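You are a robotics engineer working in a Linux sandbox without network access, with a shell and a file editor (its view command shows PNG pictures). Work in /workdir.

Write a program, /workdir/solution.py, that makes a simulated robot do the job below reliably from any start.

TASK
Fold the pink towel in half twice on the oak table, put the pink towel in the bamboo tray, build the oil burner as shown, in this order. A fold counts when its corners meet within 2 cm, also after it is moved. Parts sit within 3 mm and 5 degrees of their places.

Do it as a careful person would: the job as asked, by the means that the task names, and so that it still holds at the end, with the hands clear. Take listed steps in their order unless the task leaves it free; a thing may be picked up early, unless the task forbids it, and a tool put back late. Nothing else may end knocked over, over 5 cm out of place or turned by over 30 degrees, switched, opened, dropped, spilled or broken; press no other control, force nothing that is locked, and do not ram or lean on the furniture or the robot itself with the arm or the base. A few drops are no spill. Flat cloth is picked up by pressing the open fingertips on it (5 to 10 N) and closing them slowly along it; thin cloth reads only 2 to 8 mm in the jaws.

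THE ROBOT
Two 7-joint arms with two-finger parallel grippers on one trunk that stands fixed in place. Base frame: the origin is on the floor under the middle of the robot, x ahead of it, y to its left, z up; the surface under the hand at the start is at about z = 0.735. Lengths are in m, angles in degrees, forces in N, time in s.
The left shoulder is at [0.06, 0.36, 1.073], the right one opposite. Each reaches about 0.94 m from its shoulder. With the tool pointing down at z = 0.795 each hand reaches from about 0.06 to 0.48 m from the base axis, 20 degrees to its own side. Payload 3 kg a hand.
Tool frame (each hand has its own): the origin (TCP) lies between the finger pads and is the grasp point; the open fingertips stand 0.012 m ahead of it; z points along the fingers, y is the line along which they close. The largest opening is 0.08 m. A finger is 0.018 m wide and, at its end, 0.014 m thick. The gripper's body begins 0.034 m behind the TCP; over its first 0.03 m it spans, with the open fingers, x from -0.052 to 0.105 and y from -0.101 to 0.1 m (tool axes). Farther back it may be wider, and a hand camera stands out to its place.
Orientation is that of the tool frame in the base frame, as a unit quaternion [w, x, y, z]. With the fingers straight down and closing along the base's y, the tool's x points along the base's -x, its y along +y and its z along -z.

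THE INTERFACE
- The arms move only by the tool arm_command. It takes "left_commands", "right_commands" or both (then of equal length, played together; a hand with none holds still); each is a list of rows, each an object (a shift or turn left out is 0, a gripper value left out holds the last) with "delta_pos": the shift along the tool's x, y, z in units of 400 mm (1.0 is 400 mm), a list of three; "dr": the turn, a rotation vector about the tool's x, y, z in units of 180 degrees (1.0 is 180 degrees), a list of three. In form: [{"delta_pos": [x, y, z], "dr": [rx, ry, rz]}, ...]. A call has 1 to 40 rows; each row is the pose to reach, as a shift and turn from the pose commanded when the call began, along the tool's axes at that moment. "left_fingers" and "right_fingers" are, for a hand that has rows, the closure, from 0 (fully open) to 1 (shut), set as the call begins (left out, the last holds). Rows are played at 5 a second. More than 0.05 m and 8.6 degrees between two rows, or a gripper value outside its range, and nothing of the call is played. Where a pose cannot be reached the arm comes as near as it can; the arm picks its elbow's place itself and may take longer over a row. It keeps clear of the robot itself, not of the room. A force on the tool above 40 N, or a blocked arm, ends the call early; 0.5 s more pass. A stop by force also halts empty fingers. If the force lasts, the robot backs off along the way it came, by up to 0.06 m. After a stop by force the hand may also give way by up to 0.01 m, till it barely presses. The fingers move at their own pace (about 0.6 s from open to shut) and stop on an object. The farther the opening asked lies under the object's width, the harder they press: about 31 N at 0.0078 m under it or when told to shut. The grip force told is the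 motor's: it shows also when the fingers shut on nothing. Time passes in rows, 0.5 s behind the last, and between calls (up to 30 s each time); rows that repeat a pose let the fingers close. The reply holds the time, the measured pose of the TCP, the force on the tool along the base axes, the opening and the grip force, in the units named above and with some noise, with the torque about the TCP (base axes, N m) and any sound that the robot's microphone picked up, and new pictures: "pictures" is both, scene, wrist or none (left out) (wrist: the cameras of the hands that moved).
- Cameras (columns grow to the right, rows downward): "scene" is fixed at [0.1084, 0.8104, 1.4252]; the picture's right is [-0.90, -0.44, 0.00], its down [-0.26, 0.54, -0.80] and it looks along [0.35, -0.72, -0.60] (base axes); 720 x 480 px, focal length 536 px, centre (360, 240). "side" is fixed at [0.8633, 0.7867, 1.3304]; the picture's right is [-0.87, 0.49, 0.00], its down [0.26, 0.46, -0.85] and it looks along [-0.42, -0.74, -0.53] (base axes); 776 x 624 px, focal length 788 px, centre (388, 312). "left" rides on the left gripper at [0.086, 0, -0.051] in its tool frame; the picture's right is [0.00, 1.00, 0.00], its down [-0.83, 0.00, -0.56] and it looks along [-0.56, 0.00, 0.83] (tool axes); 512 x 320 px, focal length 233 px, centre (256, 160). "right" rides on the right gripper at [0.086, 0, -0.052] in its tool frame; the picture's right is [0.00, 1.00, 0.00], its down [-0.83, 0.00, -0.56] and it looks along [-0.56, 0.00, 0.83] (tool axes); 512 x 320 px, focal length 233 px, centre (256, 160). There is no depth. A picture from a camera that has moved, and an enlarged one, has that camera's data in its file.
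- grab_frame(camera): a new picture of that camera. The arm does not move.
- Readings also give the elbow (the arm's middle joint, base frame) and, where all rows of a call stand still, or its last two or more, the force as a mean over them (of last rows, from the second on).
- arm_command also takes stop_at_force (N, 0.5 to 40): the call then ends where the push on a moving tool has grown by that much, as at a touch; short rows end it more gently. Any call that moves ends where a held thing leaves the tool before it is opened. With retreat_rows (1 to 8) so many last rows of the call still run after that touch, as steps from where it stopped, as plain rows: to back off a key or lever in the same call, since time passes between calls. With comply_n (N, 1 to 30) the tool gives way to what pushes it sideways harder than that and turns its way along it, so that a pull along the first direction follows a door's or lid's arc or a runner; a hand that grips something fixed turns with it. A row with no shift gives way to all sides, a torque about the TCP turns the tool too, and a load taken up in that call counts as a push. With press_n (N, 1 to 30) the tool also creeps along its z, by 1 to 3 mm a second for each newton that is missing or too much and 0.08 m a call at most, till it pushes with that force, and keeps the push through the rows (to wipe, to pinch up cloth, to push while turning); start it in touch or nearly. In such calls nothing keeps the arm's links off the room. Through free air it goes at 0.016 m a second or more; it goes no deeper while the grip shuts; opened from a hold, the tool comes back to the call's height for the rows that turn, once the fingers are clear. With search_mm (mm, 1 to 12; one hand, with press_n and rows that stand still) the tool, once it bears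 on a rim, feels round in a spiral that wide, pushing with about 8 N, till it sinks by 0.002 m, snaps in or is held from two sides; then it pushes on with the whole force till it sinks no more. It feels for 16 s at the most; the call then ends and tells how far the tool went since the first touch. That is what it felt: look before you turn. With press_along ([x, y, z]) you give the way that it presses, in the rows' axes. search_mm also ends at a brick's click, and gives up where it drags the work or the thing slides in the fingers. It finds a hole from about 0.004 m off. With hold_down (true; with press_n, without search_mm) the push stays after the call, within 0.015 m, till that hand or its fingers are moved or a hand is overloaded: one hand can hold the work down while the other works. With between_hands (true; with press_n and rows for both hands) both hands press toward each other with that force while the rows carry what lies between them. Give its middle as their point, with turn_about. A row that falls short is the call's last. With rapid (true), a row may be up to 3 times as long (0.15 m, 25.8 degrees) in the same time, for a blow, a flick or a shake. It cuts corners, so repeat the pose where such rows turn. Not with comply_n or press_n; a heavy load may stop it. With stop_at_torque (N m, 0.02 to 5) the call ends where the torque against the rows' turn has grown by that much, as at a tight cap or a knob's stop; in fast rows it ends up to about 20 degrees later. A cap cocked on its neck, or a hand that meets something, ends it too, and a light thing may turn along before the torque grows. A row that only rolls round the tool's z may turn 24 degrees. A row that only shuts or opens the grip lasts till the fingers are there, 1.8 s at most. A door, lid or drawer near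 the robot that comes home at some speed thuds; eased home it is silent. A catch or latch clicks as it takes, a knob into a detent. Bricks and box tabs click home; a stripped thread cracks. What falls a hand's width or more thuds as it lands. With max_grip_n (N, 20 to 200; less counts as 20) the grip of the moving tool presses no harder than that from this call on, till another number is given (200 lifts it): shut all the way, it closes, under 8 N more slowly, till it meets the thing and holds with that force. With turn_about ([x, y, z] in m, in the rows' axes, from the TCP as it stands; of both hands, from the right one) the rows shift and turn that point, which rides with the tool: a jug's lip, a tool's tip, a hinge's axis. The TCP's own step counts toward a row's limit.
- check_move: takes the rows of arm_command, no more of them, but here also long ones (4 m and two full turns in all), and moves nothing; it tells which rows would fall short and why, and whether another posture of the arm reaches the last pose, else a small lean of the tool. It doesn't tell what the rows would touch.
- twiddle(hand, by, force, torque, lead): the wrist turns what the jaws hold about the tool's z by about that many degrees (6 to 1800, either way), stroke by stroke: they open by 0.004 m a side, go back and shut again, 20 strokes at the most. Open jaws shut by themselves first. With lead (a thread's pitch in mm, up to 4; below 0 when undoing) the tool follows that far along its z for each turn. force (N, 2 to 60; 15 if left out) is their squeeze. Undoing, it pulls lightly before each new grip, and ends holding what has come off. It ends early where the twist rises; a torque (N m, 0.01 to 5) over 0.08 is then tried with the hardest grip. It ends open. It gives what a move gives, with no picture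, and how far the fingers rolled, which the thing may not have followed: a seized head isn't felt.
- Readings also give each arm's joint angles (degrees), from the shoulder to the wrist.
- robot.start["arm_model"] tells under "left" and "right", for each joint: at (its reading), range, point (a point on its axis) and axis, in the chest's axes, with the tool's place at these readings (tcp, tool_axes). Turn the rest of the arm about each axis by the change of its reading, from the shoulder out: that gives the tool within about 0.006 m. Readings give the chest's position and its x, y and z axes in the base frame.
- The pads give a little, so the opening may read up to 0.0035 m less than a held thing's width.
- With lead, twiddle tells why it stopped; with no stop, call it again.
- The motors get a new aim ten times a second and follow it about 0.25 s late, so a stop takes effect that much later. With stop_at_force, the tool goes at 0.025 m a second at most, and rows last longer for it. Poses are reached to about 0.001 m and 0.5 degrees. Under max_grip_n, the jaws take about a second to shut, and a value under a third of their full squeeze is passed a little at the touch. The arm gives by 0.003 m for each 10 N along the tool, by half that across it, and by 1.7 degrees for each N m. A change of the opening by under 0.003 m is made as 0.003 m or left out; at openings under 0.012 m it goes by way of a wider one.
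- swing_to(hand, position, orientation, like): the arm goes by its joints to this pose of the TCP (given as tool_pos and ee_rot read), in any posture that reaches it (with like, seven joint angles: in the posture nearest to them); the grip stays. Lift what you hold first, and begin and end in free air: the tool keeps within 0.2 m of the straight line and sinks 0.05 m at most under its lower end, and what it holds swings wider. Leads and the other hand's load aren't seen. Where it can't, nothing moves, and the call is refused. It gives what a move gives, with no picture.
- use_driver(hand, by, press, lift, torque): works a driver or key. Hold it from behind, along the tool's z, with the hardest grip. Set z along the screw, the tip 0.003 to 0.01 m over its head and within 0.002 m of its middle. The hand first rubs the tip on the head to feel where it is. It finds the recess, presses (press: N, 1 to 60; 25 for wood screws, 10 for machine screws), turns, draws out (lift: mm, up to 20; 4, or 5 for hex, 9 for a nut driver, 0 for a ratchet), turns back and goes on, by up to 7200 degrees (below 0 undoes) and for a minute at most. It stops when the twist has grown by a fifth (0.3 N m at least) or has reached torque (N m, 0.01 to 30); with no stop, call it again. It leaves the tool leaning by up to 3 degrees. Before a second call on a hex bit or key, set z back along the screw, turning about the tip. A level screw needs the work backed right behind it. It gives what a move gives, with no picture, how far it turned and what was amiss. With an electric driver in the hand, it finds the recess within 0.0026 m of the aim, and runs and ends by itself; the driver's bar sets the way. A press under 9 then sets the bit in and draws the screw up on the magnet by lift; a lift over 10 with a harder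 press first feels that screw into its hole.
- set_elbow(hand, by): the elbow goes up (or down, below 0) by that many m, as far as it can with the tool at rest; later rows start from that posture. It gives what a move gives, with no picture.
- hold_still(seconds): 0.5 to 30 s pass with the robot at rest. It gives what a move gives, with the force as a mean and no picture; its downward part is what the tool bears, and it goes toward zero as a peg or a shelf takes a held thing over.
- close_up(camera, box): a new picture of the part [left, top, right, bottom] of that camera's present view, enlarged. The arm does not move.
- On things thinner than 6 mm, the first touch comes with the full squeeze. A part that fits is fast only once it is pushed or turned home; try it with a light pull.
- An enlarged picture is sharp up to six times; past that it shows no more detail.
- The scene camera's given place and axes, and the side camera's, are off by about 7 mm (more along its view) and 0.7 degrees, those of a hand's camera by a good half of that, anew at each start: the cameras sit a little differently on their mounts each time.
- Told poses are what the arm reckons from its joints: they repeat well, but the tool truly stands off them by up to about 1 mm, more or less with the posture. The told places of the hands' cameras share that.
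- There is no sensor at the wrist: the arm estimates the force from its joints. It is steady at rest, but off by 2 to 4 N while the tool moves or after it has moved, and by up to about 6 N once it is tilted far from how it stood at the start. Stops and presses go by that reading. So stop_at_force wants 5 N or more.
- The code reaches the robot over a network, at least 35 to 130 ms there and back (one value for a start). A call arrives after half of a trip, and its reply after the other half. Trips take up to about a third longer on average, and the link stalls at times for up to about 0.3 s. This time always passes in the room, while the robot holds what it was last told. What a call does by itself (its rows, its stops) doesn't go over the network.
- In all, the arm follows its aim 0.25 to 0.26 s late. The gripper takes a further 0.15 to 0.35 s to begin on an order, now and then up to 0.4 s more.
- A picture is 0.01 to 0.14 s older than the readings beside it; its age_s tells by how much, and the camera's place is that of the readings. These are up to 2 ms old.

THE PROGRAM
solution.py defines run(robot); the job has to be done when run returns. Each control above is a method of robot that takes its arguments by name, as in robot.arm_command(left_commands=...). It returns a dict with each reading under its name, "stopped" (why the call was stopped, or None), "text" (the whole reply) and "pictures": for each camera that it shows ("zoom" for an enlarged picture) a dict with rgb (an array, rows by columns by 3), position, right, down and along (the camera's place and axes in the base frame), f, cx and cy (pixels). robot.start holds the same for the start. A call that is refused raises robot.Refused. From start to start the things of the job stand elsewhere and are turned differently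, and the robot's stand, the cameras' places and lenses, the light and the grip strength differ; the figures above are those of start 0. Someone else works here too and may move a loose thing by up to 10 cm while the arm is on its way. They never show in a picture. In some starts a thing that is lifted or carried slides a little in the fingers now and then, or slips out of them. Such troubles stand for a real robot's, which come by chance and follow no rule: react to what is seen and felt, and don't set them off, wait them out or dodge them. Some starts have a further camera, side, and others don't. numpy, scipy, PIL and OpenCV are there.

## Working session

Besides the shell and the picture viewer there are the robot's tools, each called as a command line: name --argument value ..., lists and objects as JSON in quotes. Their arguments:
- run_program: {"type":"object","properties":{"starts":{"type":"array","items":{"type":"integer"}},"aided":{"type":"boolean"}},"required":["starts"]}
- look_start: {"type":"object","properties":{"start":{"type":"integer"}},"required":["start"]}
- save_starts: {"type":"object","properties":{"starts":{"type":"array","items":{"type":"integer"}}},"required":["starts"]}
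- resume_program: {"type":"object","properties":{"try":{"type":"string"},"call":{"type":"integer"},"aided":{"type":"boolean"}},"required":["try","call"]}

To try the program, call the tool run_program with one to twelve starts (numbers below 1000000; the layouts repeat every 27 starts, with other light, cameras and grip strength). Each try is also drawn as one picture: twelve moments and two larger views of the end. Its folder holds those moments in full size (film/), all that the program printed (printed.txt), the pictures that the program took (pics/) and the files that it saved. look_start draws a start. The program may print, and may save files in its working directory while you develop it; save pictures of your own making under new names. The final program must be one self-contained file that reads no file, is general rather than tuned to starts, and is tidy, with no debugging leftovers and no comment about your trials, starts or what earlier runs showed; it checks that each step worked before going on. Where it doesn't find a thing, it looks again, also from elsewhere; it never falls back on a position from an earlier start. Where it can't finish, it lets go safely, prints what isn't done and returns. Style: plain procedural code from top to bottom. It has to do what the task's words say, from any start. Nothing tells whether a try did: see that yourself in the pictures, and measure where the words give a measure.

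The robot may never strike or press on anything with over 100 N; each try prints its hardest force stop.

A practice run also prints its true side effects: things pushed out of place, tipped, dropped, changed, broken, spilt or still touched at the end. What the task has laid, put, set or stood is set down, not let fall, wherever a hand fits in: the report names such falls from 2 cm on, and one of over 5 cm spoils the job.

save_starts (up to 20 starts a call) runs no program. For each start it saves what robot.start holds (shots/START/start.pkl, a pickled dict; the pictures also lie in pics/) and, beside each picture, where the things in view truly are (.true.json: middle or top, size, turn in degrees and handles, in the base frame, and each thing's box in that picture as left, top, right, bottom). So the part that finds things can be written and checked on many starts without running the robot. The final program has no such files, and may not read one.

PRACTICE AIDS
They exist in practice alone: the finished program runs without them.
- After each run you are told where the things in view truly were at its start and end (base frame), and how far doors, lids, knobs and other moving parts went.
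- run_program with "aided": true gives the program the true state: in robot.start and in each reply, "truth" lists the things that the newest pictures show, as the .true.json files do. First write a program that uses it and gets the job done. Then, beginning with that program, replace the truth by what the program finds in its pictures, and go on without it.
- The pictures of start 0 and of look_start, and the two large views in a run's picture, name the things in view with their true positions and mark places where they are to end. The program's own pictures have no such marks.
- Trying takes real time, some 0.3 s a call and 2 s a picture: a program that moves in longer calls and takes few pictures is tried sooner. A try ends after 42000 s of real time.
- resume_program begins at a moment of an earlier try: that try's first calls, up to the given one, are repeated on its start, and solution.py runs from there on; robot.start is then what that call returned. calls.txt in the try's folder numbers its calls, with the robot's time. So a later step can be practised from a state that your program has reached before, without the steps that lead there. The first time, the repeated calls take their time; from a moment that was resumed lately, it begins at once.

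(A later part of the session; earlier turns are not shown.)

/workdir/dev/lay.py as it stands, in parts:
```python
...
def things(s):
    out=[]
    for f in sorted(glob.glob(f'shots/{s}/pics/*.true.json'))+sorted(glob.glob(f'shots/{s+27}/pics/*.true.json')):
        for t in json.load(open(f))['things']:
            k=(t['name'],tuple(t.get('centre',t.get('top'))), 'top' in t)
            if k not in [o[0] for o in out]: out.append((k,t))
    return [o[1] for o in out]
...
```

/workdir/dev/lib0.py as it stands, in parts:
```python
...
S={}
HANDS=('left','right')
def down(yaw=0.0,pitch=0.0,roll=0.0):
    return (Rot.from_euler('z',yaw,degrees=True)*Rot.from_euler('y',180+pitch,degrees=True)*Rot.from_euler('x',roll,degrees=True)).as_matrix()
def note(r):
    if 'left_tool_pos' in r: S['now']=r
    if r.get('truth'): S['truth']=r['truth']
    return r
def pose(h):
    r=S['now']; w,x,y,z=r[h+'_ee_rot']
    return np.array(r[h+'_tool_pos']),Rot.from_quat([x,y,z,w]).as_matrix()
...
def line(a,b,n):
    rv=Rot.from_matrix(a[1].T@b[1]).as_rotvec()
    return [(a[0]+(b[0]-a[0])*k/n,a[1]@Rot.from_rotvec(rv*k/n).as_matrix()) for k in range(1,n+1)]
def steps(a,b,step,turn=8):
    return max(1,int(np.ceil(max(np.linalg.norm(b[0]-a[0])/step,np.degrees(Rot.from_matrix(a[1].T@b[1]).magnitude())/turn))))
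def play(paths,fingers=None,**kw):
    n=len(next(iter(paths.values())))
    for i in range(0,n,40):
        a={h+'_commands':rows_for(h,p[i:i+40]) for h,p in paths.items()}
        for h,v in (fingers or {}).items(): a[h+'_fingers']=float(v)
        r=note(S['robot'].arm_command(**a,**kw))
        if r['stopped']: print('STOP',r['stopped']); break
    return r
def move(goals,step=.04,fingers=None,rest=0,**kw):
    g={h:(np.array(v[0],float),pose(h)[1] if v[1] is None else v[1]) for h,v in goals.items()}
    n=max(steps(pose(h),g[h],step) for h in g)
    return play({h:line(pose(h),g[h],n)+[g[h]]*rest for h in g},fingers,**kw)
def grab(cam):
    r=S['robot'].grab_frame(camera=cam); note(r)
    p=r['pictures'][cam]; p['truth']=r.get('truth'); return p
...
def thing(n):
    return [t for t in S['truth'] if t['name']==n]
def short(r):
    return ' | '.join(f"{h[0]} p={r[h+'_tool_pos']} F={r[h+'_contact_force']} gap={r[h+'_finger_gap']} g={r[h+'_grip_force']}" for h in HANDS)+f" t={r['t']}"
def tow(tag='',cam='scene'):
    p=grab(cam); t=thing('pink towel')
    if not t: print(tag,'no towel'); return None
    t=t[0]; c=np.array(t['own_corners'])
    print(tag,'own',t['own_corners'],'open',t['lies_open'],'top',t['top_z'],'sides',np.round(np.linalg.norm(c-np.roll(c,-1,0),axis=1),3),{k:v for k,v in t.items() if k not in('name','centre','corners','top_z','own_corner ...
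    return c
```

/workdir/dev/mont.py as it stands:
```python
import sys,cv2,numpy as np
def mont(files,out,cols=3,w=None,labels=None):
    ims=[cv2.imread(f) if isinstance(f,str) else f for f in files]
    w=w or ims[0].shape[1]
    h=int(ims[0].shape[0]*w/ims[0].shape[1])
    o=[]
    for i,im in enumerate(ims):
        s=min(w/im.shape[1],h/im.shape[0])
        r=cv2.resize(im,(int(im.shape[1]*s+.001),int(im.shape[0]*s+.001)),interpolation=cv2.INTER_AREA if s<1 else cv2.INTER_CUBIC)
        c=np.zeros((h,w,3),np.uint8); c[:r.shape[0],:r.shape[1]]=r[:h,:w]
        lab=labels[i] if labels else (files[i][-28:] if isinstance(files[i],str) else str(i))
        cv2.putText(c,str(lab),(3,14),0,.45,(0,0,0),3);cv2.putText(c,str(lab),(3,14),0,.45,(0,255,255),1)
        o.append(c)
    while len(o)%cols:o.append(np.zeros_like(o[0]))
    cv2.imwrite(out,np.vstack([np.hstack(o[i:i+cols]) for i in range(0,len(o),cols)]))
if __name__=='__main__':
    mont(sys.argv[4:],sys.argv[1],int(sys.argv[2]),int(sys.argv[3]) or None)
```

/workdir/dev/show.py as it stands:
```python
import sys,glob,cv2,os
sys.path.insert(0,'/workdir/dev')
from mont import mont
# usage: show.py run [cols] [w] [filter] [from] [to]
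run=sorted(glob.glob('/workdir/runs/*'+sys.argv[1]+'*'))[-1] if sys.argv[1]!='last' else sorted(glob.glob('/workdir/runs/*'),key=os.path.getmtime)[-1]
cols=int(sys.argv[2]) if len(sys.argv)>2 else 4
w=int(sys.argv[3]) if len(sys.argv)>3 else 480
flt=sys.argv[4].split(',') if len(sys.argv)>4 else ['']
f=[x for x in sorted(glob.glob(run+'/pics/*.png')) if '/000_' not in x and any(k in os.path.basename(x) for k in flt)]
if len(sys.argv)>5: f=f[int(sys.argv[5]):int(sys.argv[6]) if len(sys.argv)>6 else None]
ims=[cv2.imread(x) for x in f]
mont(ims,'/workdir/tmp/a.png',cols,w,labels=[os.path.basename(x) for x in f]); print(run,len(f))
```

```bash
cd /workdir; cat $(ls -d runs/* | tail -1)/printed.txt; python3 dev/show.py last 4 480
```

```text
start own [[0.47, -0.075, 0.738], [0.367, -0.191, 0.738], [0.59, -0.236, 0.739], [0.556, -0.022, 0.741]] open 0.35 top 0.799 sides [0.155 0.227 0.217 0.101] {}
l p=[0.5508, -0.0324, 1.0596] F=[-2.1, 23.3, -0.3] gap=0.0399 g=0.0 | r p=[0.5773, -0.231, 1.0589] F=[2.2, -24.8, -0.7] gap=0.0399 g=0.0 t=2.3
l p=[0.544, -0.0428, 0.8503] F=[-0.3, 0.3, -1.8] gap=0.0399 g=0.1 | r p=[0.5754, -0.2173, 0.8512] F=[-1.4, -0.9, 0.7] gap=0.0399 g=0.0 t=4.2
l p=[0.5473, -0.0398, 0.7649] F=[0.0, 1.1, -0.2] gap=0.0399 g=0.0 | r p=[0.576, -0.2212, 0.7648] F=[1.3, -3.3, 0.9] gap=0.0399 g=0.1 t=5.8
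STOP stopped in row 6 (left hand): the force on the tool changed by as much as was asked; the commanded pose now lies on the row's line, as far along as the tool got
l p=[0.5483, -0.0409, 0.7519] F=[-0.3, 0.6, 3.2] gap=0.0399 g=0.1 | r p=[0.5758, -0.2213, 0.765] F=[1.2, -3.2, 0.9] gap=0.0399 g=0.0 t=7.6
l p=[0.5476, -0.0405, 0.751] F=[-1.3, 0.0, 8.4] gap=0.028 g=0.3 | r p=[0.5758, -0.2213, 0.765] F=[1.4, -3.2, 0.9] gap=0.0399 g=0.0 t=9.3
l p=[0.5474, -0.041, 0.7508] F=[-2.8, -1.9, 7.8] gap=0.0157 g=1.1 | r p=[0.5758, -0.2213, 0.7651] F=[1.3, -3.4, 0.7] gap=0.0399 g=0.0 t=11.1
l p=[0.5478, -0.0414, 0.7512] F=[-1.2, 0.8, 7.7] gap=0.007 g=4.4 | r p=[0.5758, -0.2213, 0.765] F=[1.3, -3.3, 0.9] gap=0.0399 g=0.1 t=17.1
STOP stopped in row 5 (right hand): the force on the tool changed by as much as was asked; the commanded pose now lies on the row's line, as far along as the tool got
l p=[0.5479, -0.0413, 0.7517] F=[-0.8, -2.5, 3.0] gap=0.0066 g=4.4 | r p=[0.5759, -0.2211, 0.7559] F=[-0.5, -1.1, 3.6] gap=0.0399 g=0.0 t=18.8
l p=[0.5478, -0.0414, 0.7517] F=[-0.6, -2.2, 3.1] gap=0.0066 g=3.6 | r p=[0.5759, -0.2206, 0.7547] F=[-1.7, 1.1, 6.3] gap=0.0283 g=1.3 t=20.5
l p=[0.5478, -0.0415, 0.7517] F=[-0.4, -2.3, 3.0] gap=0.0066 g=4.1 | r p=[0.5762, -0.2205, 0.7546] F=[-0.7, 0.3, 7.4] gap=0.0164 g=2.2 t=22.2
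l p=[0.5479, -0.0416, 0.7517] F=[-0.3, -2.5, 2.9] gap=0.0066 g=4.0 | r p=[0.5762, -0.2204, 0.7549] F=[-0.4, 1.2, 7.2] gap=0.0046 g=6.1 t=28.2
pinched own [[0.47, -0.075, 0.738], [0.367, -0.191, 0.738], [0.593, -0.243, 0.738], [0.544, -0.035, 0.737]] open 0.34 top 0.798 sides [0.155 0.232 0.214 0.084] {}
l p=[0.5482, -0.04, 0.7993] F=[1.0, -0.5, -0.7] gap=0.0042 g=30.8 | r p=[0.5759, -0.2223, 0.7986] F=[2.3, -1.7, 0.7] gap=0.0038 g=3.1 t=30.1
lift1 own [[0.47, -0.075, 0.738], [0.367, -0.191, 0.738], [0.598, -0.238, 0.738], [0.544, -0.034, 0.785]] open 0.37 top 0.799 sides [0.155 0.236 0.216 0.097] {}
l p=[0.5494, -0.0003, 1.0798] F=[0.8, -0.7, -0.8] gap=0.0042 g=31.3 | r p=[0.5499, -0.2593, 1.0796] F=[-0.7, -0.8, 0.7] gap=0.0038 g=3.4 t=33.5
lift2 own [[0.526, 0.048, 0.808], [0.506, -0.319, 0.772], [0.597, -0.266, 1.025], [0.545, 0.006, 1.065]] open 0.16 top 1.08 sides [0.369 0.274 0.28  0.261] {}
/workdir/runs/004_start0 13
```

View /workdir/tmp/a.png

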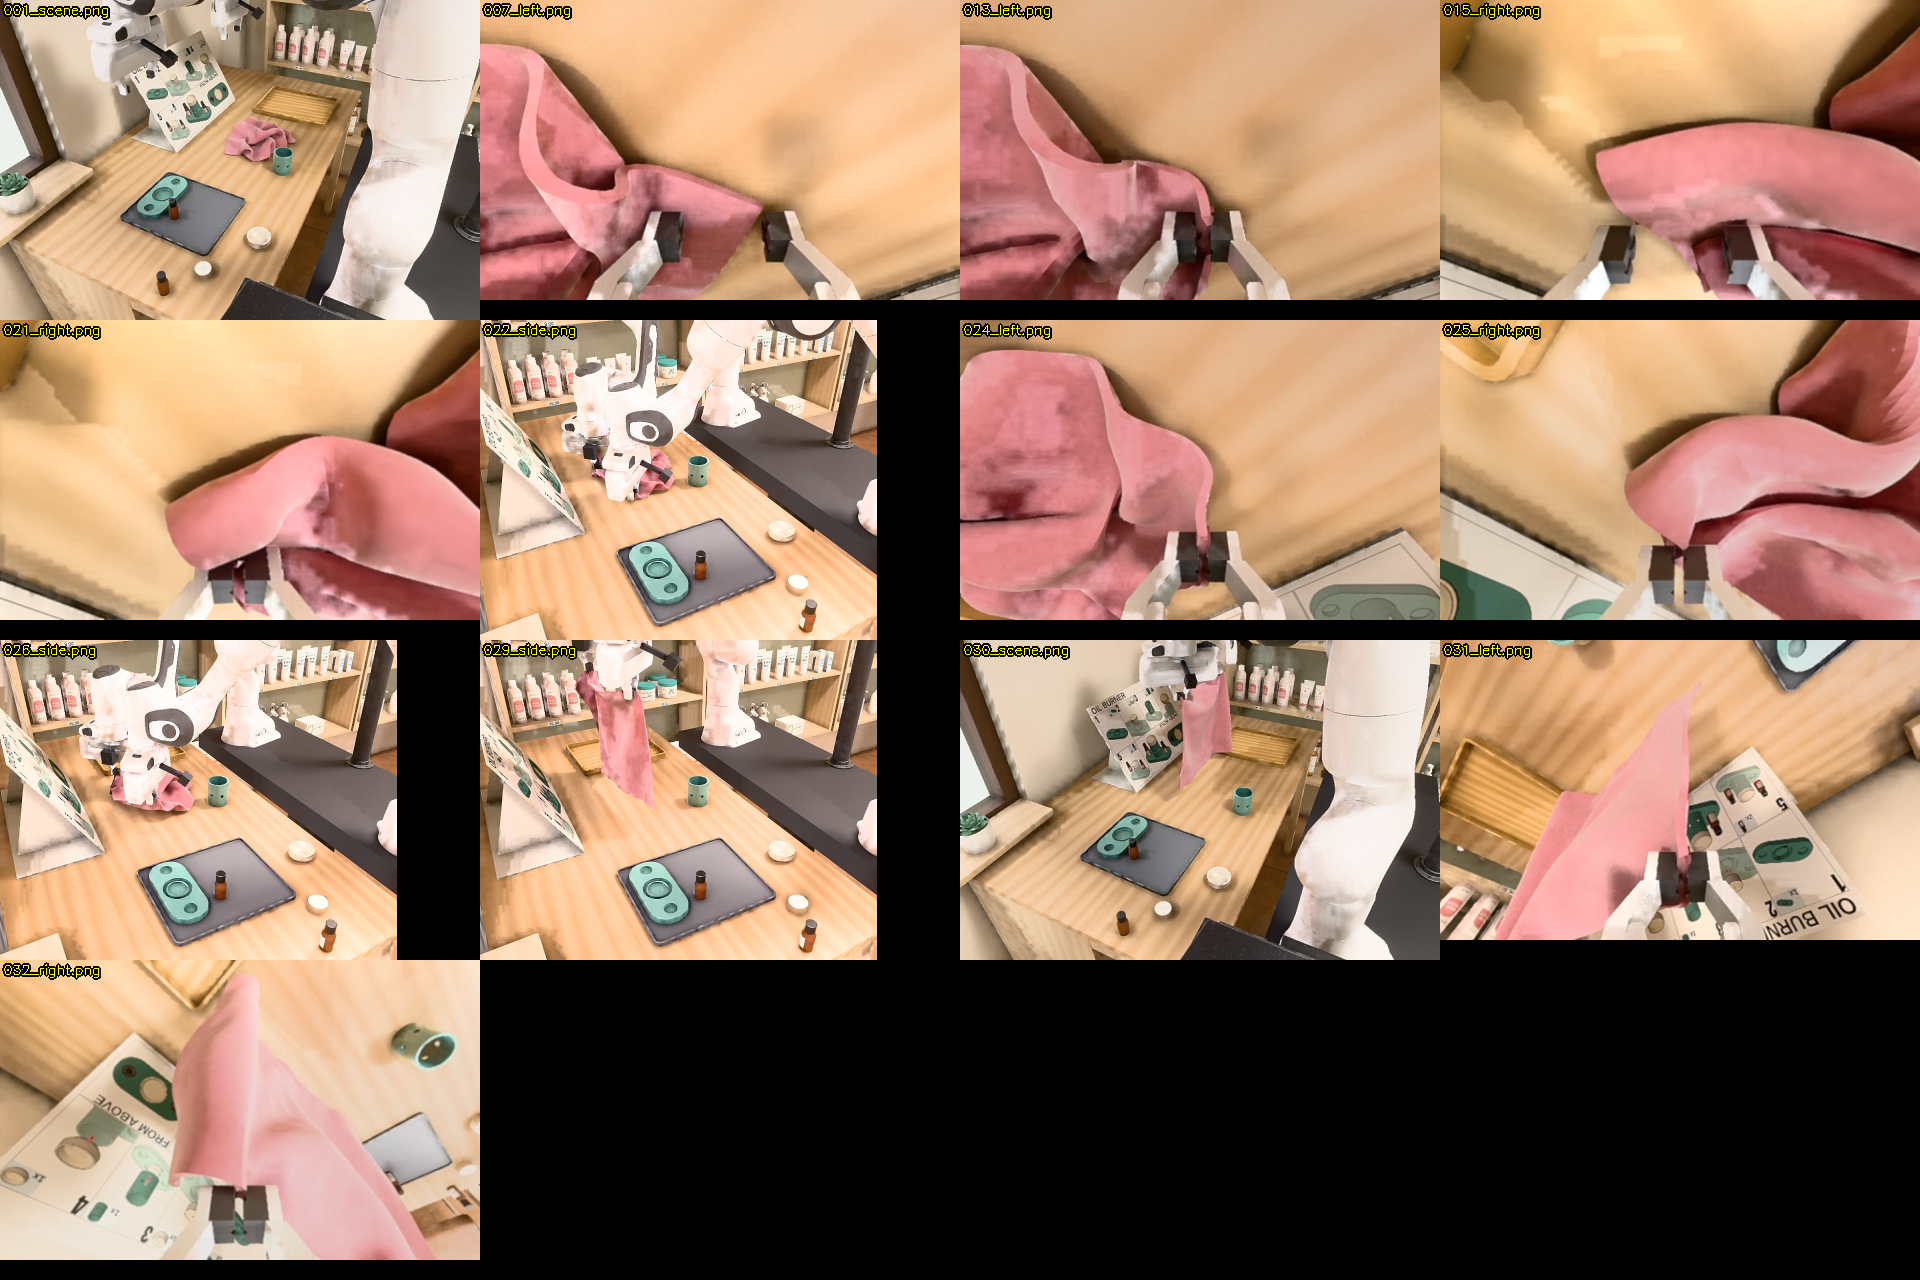

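```bash
cd /workdir; cat > dev/e3.py <<'E'
def run(robot):
    t0=time.time()
    S['robot']=robot; note(robot.start)
    r=move({'left':((.55,.02,1.10),down(-90)),'right':((.55,-.26,1.10),down(90))},step=.03,rest=3,fingers={'left':1,'right':1}); print(short(r))
    for k in range(9):
        w=.14+.008*(k+1)
        r=move({'left':((.55,-.12+w,1.10),down(-90)),'right':((.55,-.12-w,1.10),down(90))},step=.03,rest=3); print(w*2,short(r))
        c=tow('w','side')
        F=r['left_contact_force'][1]-r['right_contact_force'][1]
        if F<-8: break
    w-=.008
    grab('left');grab('right')
    print(time.time()-t0)
    r=move({'left':((.66,-.12+w,1.06),down(-90)),'right':((.66,-.12-w,1.06),down(90))},step=.02,rest=3); print(short(r))
    tow('hang','side')
    r=move({'left':((.60,-.12+w,.95),down(-90)),'right':((.60,-.12-w,.95),down(90))},step=.02); print(short(r))
    tow('1','side')
    r=move({'left':((.50,-.12+w,.86),down(-90)),'right':((.50,-.12-w,.86),down(90))},step=.02); print(short(r))
    tow('2','side')
    print(time.time()-t0)
E
cat dev/lib0.py dev/e3.py > solution.py
```

```text
(no output)
```

resume_program --try "004_start0" --call 26 --aided true

```text
start 0: the program ran to its end; ended at 46 s after 13 calls; force stops 0; side effects: gt towel is still touched; picture: runs/005_start0/film.png
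truly, at the start (base frame, m): pink towel middle [0.484, -0.147, 0.753], its own corners [[0.47, -0.075, 0.738], [0.367, -0.191, 0.738], [0.59, -0.236, 0.739], [0.556, -0.022, 0.741]], 35% lying open; oak table top [0.585, -0.09, 0.735], turned -90.0 degrees; bamboo tray top [0.445, -0.435, 0.74], turned -90.0 degrees; burner base middle [0.614, 0.238, 0.746], turned -92.0 degrees; unlit tealight middle [0.39, 0.401, 0.743], turned -6.0 degrees; burner chimney middle [0.358, -0.028, 0.769], turned 52.0 degrees; oil dish middle [0.312, 0.264, 0.745], turned 124.0 degrees; geranium oil bottle middle [0.543, 0.287, 0.769], turned 17.0 degrees; geranium oil bottle middle [0.442, 0.479, 0.765], turned 49.0 degrees; oil burner leaflet middle [0.792, -0.172, 0.868], turned -92.0 degrees; burner parts tray middle [0.536, 0.251, 0.739], turned -92.0 degrees; bamboo tray middle [0.445, -0.435, 0.745], turned -90.0 degrees; succulent middle [0.908, 0.45, 0.824], turned -90.0 degrees
truly, at the end (base frame, m): pink towel middle [0.552, -0.128, 0.769], its own corners [[0.625, 0.075, 0.738], [0.628, -0.312, 0.74], [0.508, -0.346, 0.805], [0.5, 0.035, 0.844]], 48% lying open; oak table top [0.585, -0.09, 0.735], turned -90.0 degrees; bamboo tray top [0.445, -0.435, 0.74], turned -90.0 degrees; burner base middle [0.614, 0.238, 0.746], turned -92.0 degrees; unlit tealight middle [0.39, 0.401, 0.743], turned -6.0 degrees; burner chimney middle [0.358, -0.028, 0.769], turned 52.0 degrees; oil dish middle [0.312, 0.264, 0.745], turned 124.0 degrees; geranium oil bottle middle [0.543, 0.287, 0.769], turned 17.0 degrees; geranium oil bottle middle [0.442, 0.479, 0.765], turned 49.0 degrees; bamboo tray middle [0.445, -0.435, 0.745], turned -90.0 degrees; burner parts tray middle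 [0.536, 0.251, 0.739], turned -92.0 degrees; oil burner leaflet middle [0.792, -0.172, 0.868], turned -92.0 degrees
l p=[0.5504, 0.0199, 1.1003] F=[0.1, -0.8, -1.1] gap=0.0042 g=31.0 | r p=[0.5499, -0.2605, 1.1003] F=[0.6, -0.7, -1.3] gap=0.0038 g=3.4 t=36.3
0.29600000000000004 l p=[0.5492, 0.0273, 1.0999] F=[1.7, -2.6, -0.4] gap=0.0042 g=30.8 | r p=[0.5499, -0.2675, 1.1001] F=[0.8, 3.1, -0.7] gap=0.0038 g=3.6 t=37.7
w own [[0.564, 0.069, 0.828], [0.527, -0.29, 0.787], [0.592, -0.34, 1.053], [0.55, 0.033, 1.085]] open 0.09 top 1.1 sides [0.363 0.278 0.377 0.26 ] {}
0.31200000000000006 l p=[0.5495, 0.0334, 1.1008] F=[-0.3, -9.7, -0.3] gap=0.0042 g=30.2 | r p=[0.5501, -0.2732, 1.1001] F=[0.1, 7.9, -2.6] gap=0.0042 g=4.2 t=39.2
w own [[0.566, 0.071, 0.829], [0.51, -0.273, 0.79], [0.568, -0.34, 1.035], [0.551, 0.039, 1.086]] open 0.1 top 1.1 sides [0.351 0.261 0.383 0.259] {}
24.16639733314514
l p=[0.6603, 0.0306, 1.0594] F=[0.2, -4.7, 0.7] gap=0.0042 g=31.2 | r p=[0.6604, -0.2703, 1.0598] F=[-1.3, 2.3, -1.2] gap=0.0042 g=4.1 t=41.8
hang own [[0.653, 0.073, 0.787], [0.616, -0.284, 0.749], [0.679, -0.343, 1.001], [0.661, 0.037, 1.044]] open 0.11 top 1.059 sides [0.361 0.266 0.383 0.26 ] {}
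l p=[0.6011, 0.03, 0.9503] F=[0.6, -3.5, -1.0] gap=0.0042 g=31.2 | r p=[0.6002, -0.2686, 0.9503] F=[0.8, 2.9, 0.1] gap=0.0042 g=4.8 t=43.9
1 own [[0.625, 0.074, 0.738], [0.628, -0.312, 0.74], [0.633, -0.339, 0.897], [0.602, 0.036, 0.935]] open 0.26 top 0.95 sides [0.386 0.159 0.378 0.202] {}
l p=[0.4995, 0.0283, 0.8596] F=[-1.0, -2.3, 1.2] gap=0.0042 g=31.2 | r p=[0.4996, -0.2689, 0.8597] F=[0.7, 1.6, -1.5] gap=0.0042 g=4.4 t=46.0
2 own [[0.625, 0.075, 0.738], [0.628, -0.312, 0.74], [0.508, -0.346, 0.805], [0.5, 0.035, 0.844]] open 0.48 top 0.858 sides [0.387 0.141 0.383 0.169] {}
51.11469221115112
```

```bash
cd /workdir; cat $(ls -d runs/* | tail -1)/printed.txt | head -20; python3 dev/show.py last 5 380
```

```text
l p=[0.5504, 0.0199, 1.1003] F=[0.1, -0.8, -1.1] gap=0.0042 g=31.0 | r p=[0.5499, -0.2605, 1.1003] F=[0.6, -0.7, -1.3] gap=0.0038 g=3.4 t=36.3
0.29600000000000004 l p=[0.5492, 0.0273, 1.0999] F=[1.7, -2.6, -0.4] gap=0.0042 g=30.8 | r p=[0.5499, -0.2675, 1.1001] F=[0.8, 3.1, -0.7] gap=0.0038 g=3.6 t=37.7
w own [[0.564, 0.069, 0.828], [0.527, -0.29, 0.787], [0.592, -0.34, 1.053], [0.55, 0.033, 1.085]] open 0.09 top 1.1 sides [0.363 0.278 0.377 0.26 ] {}
0.31200000000000006 l p=[0.5495, 0.0334, 1.1008] F=[-0.3, -9.7, -0.3] gap=0.0042 g=30.2 | r p=[0.5501, -0.2732, 1.1001] F=[0.1, 7.9, -2.6] gap=0.0042 g=4.2 t=39.2
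w own [[0.566, 0.071, 0.829], [0.51, -0.273, 0.79], [0.568, -0.34, 1.035], [0.551, 0.039, 1.086]] open 0.1 top 1.1 sides [0.351 0.261 0.383 0.259] {}
24.16639733314514
l p=[0.6603, 0.0306, 1.0594] F=[0.2, -4.7, 0.7] gap=0.0042 g=31.2 | r p=[0.6604, -0.2703, 1.0598] F=[-1.3, 2.3, -1.2] gap=0.0042 g=4.1 t=41.8
hang own [[0.653, 0.073, 0.787], [0.616, -0.284, 0.749], [0.679, -0.343, 1.001], [0.661, 0.037, 1.044]] open 0.11 top 1.059 sides [0.361 0.266 0.383 0.26 ] {}
l p=[0.6011, 0.03, 0.9503] F=[0.6, -3.5, -1.0] gap=0.0042 g=31.2 | r p=[0.6002, -0.2686, 0.9503] F=[0.8, 2.9, 0.1] gap=0.0042 g=4.8 t=43.9
1 own [[0.625, 0.074, 0.738], [0.628, -0.312, 0.74], [0.633, -0.339, 0.897], [0.602, 0.036, 0.935]] open 0.26 top 0.95 sides [0.386 0.159 0.378 0.202] {}
l p=[0.4995, 0.0283, 0.8596] F=[-1.0, -2.3, 1.2] gap=0.0042 g=31.2 | r p=[0.4996, -0.2689, 0.8597] F=[0.7, 1.6, -1.5] gap=0.0042 g=4.4 t=46.0
2 own [[0.625, 0.075, 0.738], [0.628, -0.312, 0.74], [0.508, -0.346, 0.805], [0.5, 0.035, 0.844]] open 0.48 top 0.858 sides [0.387 0.141 0.383 0.169] {}
51.11469221115112
/workdir/runs/005_start0 8
```

View /workdir/tmp/a.png

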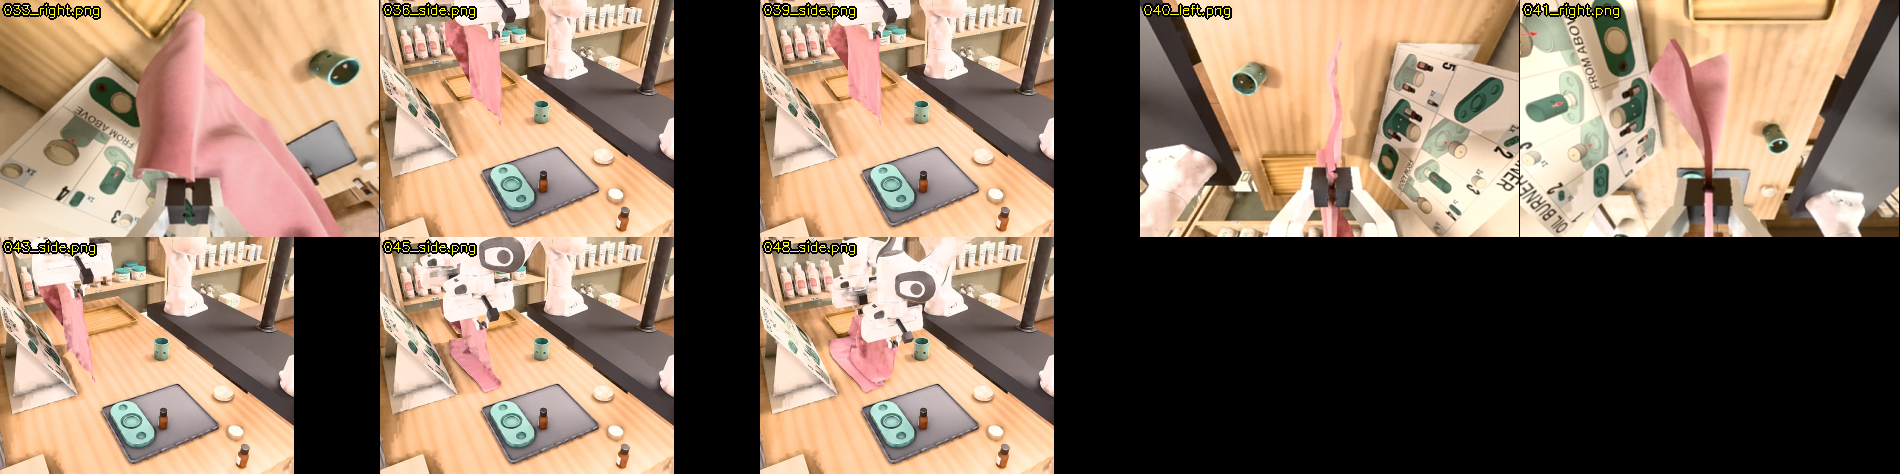

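```bash
cd /workdir; cat > dev/free.py <<'E'
import sys; sys.path.insert(0,'dev')
from lay import *
from scipy import ndimage as ni
def rect(c,sz,a):
    a=np.radians(a);R=np.array([[np.cos(a),-np.sin(a)],[np.sin(a),np.cos(a)]])
    return np.array([np.array(c[:2])+R@[u*sz[0]/2,v*sz[1]/2] for u,v in[(1,1),(1,-1),(-1,-1),(-1,1)]])
for s in range(27):
    T=things(s); bam=[t for t in T if t['name']=='bamboo tray'][0]; b=np.array(bam.get('centre',bam.get('top')))
    front=b[0]-.2
    m=np.ones((600,700),np.uint8); P=lambda p:np.round(np.stack([(p[:,1]+.7)/.002,p[:,0]/.002],1)).astype(np.int32)
    m[:int(front/.002)]=0
    cv2.fillPoly(m,[P(rect(b,(.23,.284),-90))],0); m[:,:int((b[1]+.7)/.002)]=0; m[:,600:]=0; m[int((front+.5)/.002):]=0
    lf=None
    for t in T:
        if t['name'] in('oil burner leaflet','burner parts tray'): cv2.fillPoly(m,[P(rect(t['centre'],t['size'],t['yaw']))],0)
        if t['name']=='oil burner leaflet': lf=round(rect(t['centre'],t['size'],t['yaw'])[:,0].min()-front,3)
    d=ni.distance_transform_edt(m)*.002-ni.distance_transform_edt(1-m)*.002
    out=[]
    for angs in([0],[-20,-10,10,20],[90,80,100]):
        best=(-1,)
        for a in angs:
            r=rect((0,0),(.39,.26),90+a); e=np.concatenate([np.linspace(r[i],r[(i+1)%4],20) for i in range(4)])
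            for x in np.arange(front+.1,front+.35,.005):
                ys=np.arange(b[1]+.2,b[1]+.5,.005)
                q=P((e[None]+np.stack([np.full(len(ys),x),ys],1)[:,None]).reshape(-1,2)); v=d[q[:,1].clip(0,599),q[:,0].clip(0,699)].reshape(len(ys),-1).min(1)
                k=v.argmax()
                if v[k]>best[0]+1e-6: best=(round(float(v[k]),3),a,round(float(x-front),3),round(float(ys[k]),3))
        out.append(best)
    print(s,'front',round(front,3),'leaflet',lf,out)
E
python3 dev/free.py
```

```text
0 front 0.245 leaflet 0.443 [(0.034, 0, 0.16, -0.09), (0.022, -10, 0.18, -0.08), (0.031, 90, 0.225, -0.03)]
1 front 0.245 leaflet 0.412 [(0.036, 0, 0.165, 0.01), (0.02, 10, 0.26, 0.015), (0.024, 90, 0.22, -0.06)]
2 front 0.345 leaflet 0.372 [(0.036, 0, 0.165, -0.09), (0.016, -10, 0.175, -0.09), (-0.008, 90, 0.185, -0.06)]
3 front 0.445 leaflet None [(0.006, 0, 0.135, -0.07), (0.002, -10, 0.16, -0.05), (0.054, 90, 0.245, -0.085)]
4 front 0.445 leaflet 0.428 [(0.004, 0, 0.135, -0.12), (-0.002, -10, 0.165, -0.105), (0.024, 90, 0.215, -0.165)]
5 front 0.345 leaflet 0.443 [(-0.014, 0, 0.115, -0.135), (-0.016, -10, 0.145, -0.12), (0.028, 90, 0.22, -0.16)]
6 front 0.345 leaflet 0.427 [(-0.014, 0, 0.31, -0.135), (-0.016, 10, 0.275, -0.12), (0.022, 90, 0.215, -0.115)]
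7 front 0.245 leaflet 0.426 [(0.036, 0, 0.165, 0.01), (0.02, 10, 0.26, 0.015), (0.024, 90, 0.22, -0.065)]
8 front 0.295 leaflet 0.446 [(0.036, 0, 0.165, -0.04), (0.02, -10, 0.27, -0.04), (0.034, 90, 0.225, 0.03)]
9 front 0.295 leaflet 0.442 [(-0.008, 0, 0.125, -0.13), (-0.018, -10, 0.145, -0.12), (0.028, 90, 0.22, -0.16)]
10 front 0.345 leaflet 0.367 [(0.036, 0, 0.165, 0.01), (0.016, -10, 0.175, 0.01), (-0.006, 90, 0.19, 0.11)]
11 front 0.295 leaflet 0.384 [(0.04, 0, 0.17, -0.085), (0.022, -10, 0.18, -0.08), (-0.004, 90, 0.19, -0.19)]
12 front 0.395 leaflet 0.382 [(-0.008, 0, 0.125, -0.08), (-0.014, -10, 0.15, -0.065), (0.002, 90, 0.195, -0.06)]
13 front 0.445 leaflet None [(0.036, 0, 0.24, -0.09), (0.026, 10, 0.29, -0.08), (0.054, 90, 0.245, -0.135)]
14 front 0.295 leaflet 0.44 [(-0.008, 0, 0.245, 0.2), (-0.02, -10, 0.23, 0.21), (0.026, 90, 0.22, -0.015)]
15 front 0.395 leaflet 0.447 [(0.004, 0, 0.13, -0.07), (-0.007, -10, 0.155, -0.06), (0.03, 90, 0.225, -0.11)]
16 front 0.345 leaflet 0.434 [(0.06, 0, 0.19, -0.065), (0.056, -10, 0.215, -0.05), (0.028, 90, 0.22, -0.015)]
17 front 0.345 leaflet 0.383 [(0.036, 0, 0.165, -0.09), (0.018, -10, 0.26, -0.09), (0.013, 90, 0.205, 0.0)]
18 front 0.245 leaflet 0.424 [(0.026, 0, 0.155, -0.05), (0.01, -10, 0.27, -0.05), (0.022, 90, 0.215, -0.02)]
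19 front 0.295 leaflet 0.425 [(0.046, 0, 0.175, -0.03), (0.042, -10, 0.2, -0.01), (0.02, 90, 0.215, -0.12)]
20 front 0.345 leaflet 0.368 [(0.04, 0, 0.17, -0.085), (0.036, 10, 0.195, -0.07), (-0.002, 90, 0.195, -0.19)]
21 front 0.295 leaflet 0.37 [(0.036, 0, 0.165, -0.09), (0.019, 10, 0.255, -0.085), (0.013, 90, 0.205, -0.175)]
22 front 0.445 leaflet None [(0.006, 0, 0.345, -0.115), (-0.002, 10, 0.325, -0.105), (0.054, 90, 0.245, -0.135)]
23 front 0.345 leaflet 0.416 [(0.036, 0, 0.165, -0.09), (0.02, 10, 0.26, -0.085), (0.028, 90, 0.22, -0.16)]
24 front 0.245 leaflet 0.385 [(0.036, 0, 0.165, -0.09), (0.017, 10, 0.25, -0.085), (0.008, 90, 0.2, -0.18)]
25 front 0.245 leaflet 0.369 [(0.042, 0, 0.17, 0.02), (0.034, -10, 0.195, 0.04), (-0.008, 90, 0.185, -0.095)]
26 front 0.395 leaflet 0.377 [(0.016, 0, 0.145, -0.06), (0.012, -10, 0.17, -0.04), (-0.004, 90, 0.19, -0.04)]
```

```bash
cd /workdir; cat > dev/c0.py <<'E'
T0=time.time()
def say(tag,r=None):
    r=r or S['now']; print(f'[{time.time()-T0:.0f}]',tag,short(r))
def pinch(pts,opening=.04,force=7,mode='press'):
    # pts: hand -> (xy, R)
    f={h:1-opening/.08 for h in pts}
    move({h:((*p[:2],.775),R) for h,(p,R) in pts.items()},fingers=f,rest=1)
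    r=move({h:((*p[:2],.757),R) for h,(p,R) in pts.items()},step=.01); say('above')
    r=play({h:[pose(h)]*4 for h in pts},press_n=force); say('pressed')
    r=play({h:[pose(h)] for h in pts},{h:1 for h in pts},press_n=force); say('shut')
def both(x,yc,w,z,tilt=0):
    return {'left':(np.array([x,yc+w,z]),down(-90,0,tilt)),'right':(np.array([x,yc-w,z]),down(90,0,-tilt))}
def through(ways,step=.03,**kw):
    paths={h:[] for h in ways[0]}; cur={h:pose(h) for h in paths}
    for g in ways:
        n=max(steps(cur[h],g[h],step) for h in g)
        for h in g: paths[h]+=line(cur[h],g[h],n)
        cur=g
    return play(paths,**kw)
E
cat > dev/e4.py <<'E'
def run(robot):
    S['robot']=robot; note(robot.start)
    c=tow('start'); bam=thing('bamboo tray')[0]; b=np.array(bam.get('top') or bam['centre']); front=b[0]-.2; yc=b[1]+.115+.025+.195
    def inn(i,d):
        a=c[(i+1)%4]-c[i]; b=c[i-1]-c[i]; v=a/np.linalg.norm(a)+b/np.linalg.norm(b); v[2]=0
        return c[i]+d*v/np.linalg.norm(v)
    L=inn(3,.02); R=inn(2,.02)
    move({'left':((.45,.2,1.0),down(-70)),'right':((.45,-.3,1.0),down(70))})
    move({'left':((*L[:2],.85),down(-70)),'right':((*R[:2],.85),down(70))})
    pinch({'left':(L,down(-70)),'right':(R,down(70))})
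    grab('left');grab('right')
    move({'left':((*L[:2],.80),None),'right':((*R[:2],.80),None)},step=.02); say('lift')
    x=front+.27
    move(both(x,yc,.125,1.07),step=.035); say('up')
    r=move(both(x,yc,.21,1.07),step=.005,stop_at_force=6); say('taut')
    w=(pose('left')[0][1]-pose('right')[0][1])/2-.003
    tow('taut','side')
    through([both(front+.38,yc,w,1.04),both(front+.10,yc,w,.79),both(front+.05,yc,w,.76),both(front+.04,yc,w,.756)]); say('laid')
    tow('laid','side')
    play({h:[pose(h)]*2 for h in HANDS},{h:.5 for h in HANDS}); say('open')
    move(both(front+.03,yc,w,.85));
    move({'left':((.4,.35,1.0),down(0)),'right':((front+.2,yc,1.05),down(0,34))},fingers={'left':0,'right':0}); say('away')
    tow('end','right'); grab('side')
E
cat dev/lib0.py dev/c0.py dev/e4.py > solution.py
```

```text
(no output)
```

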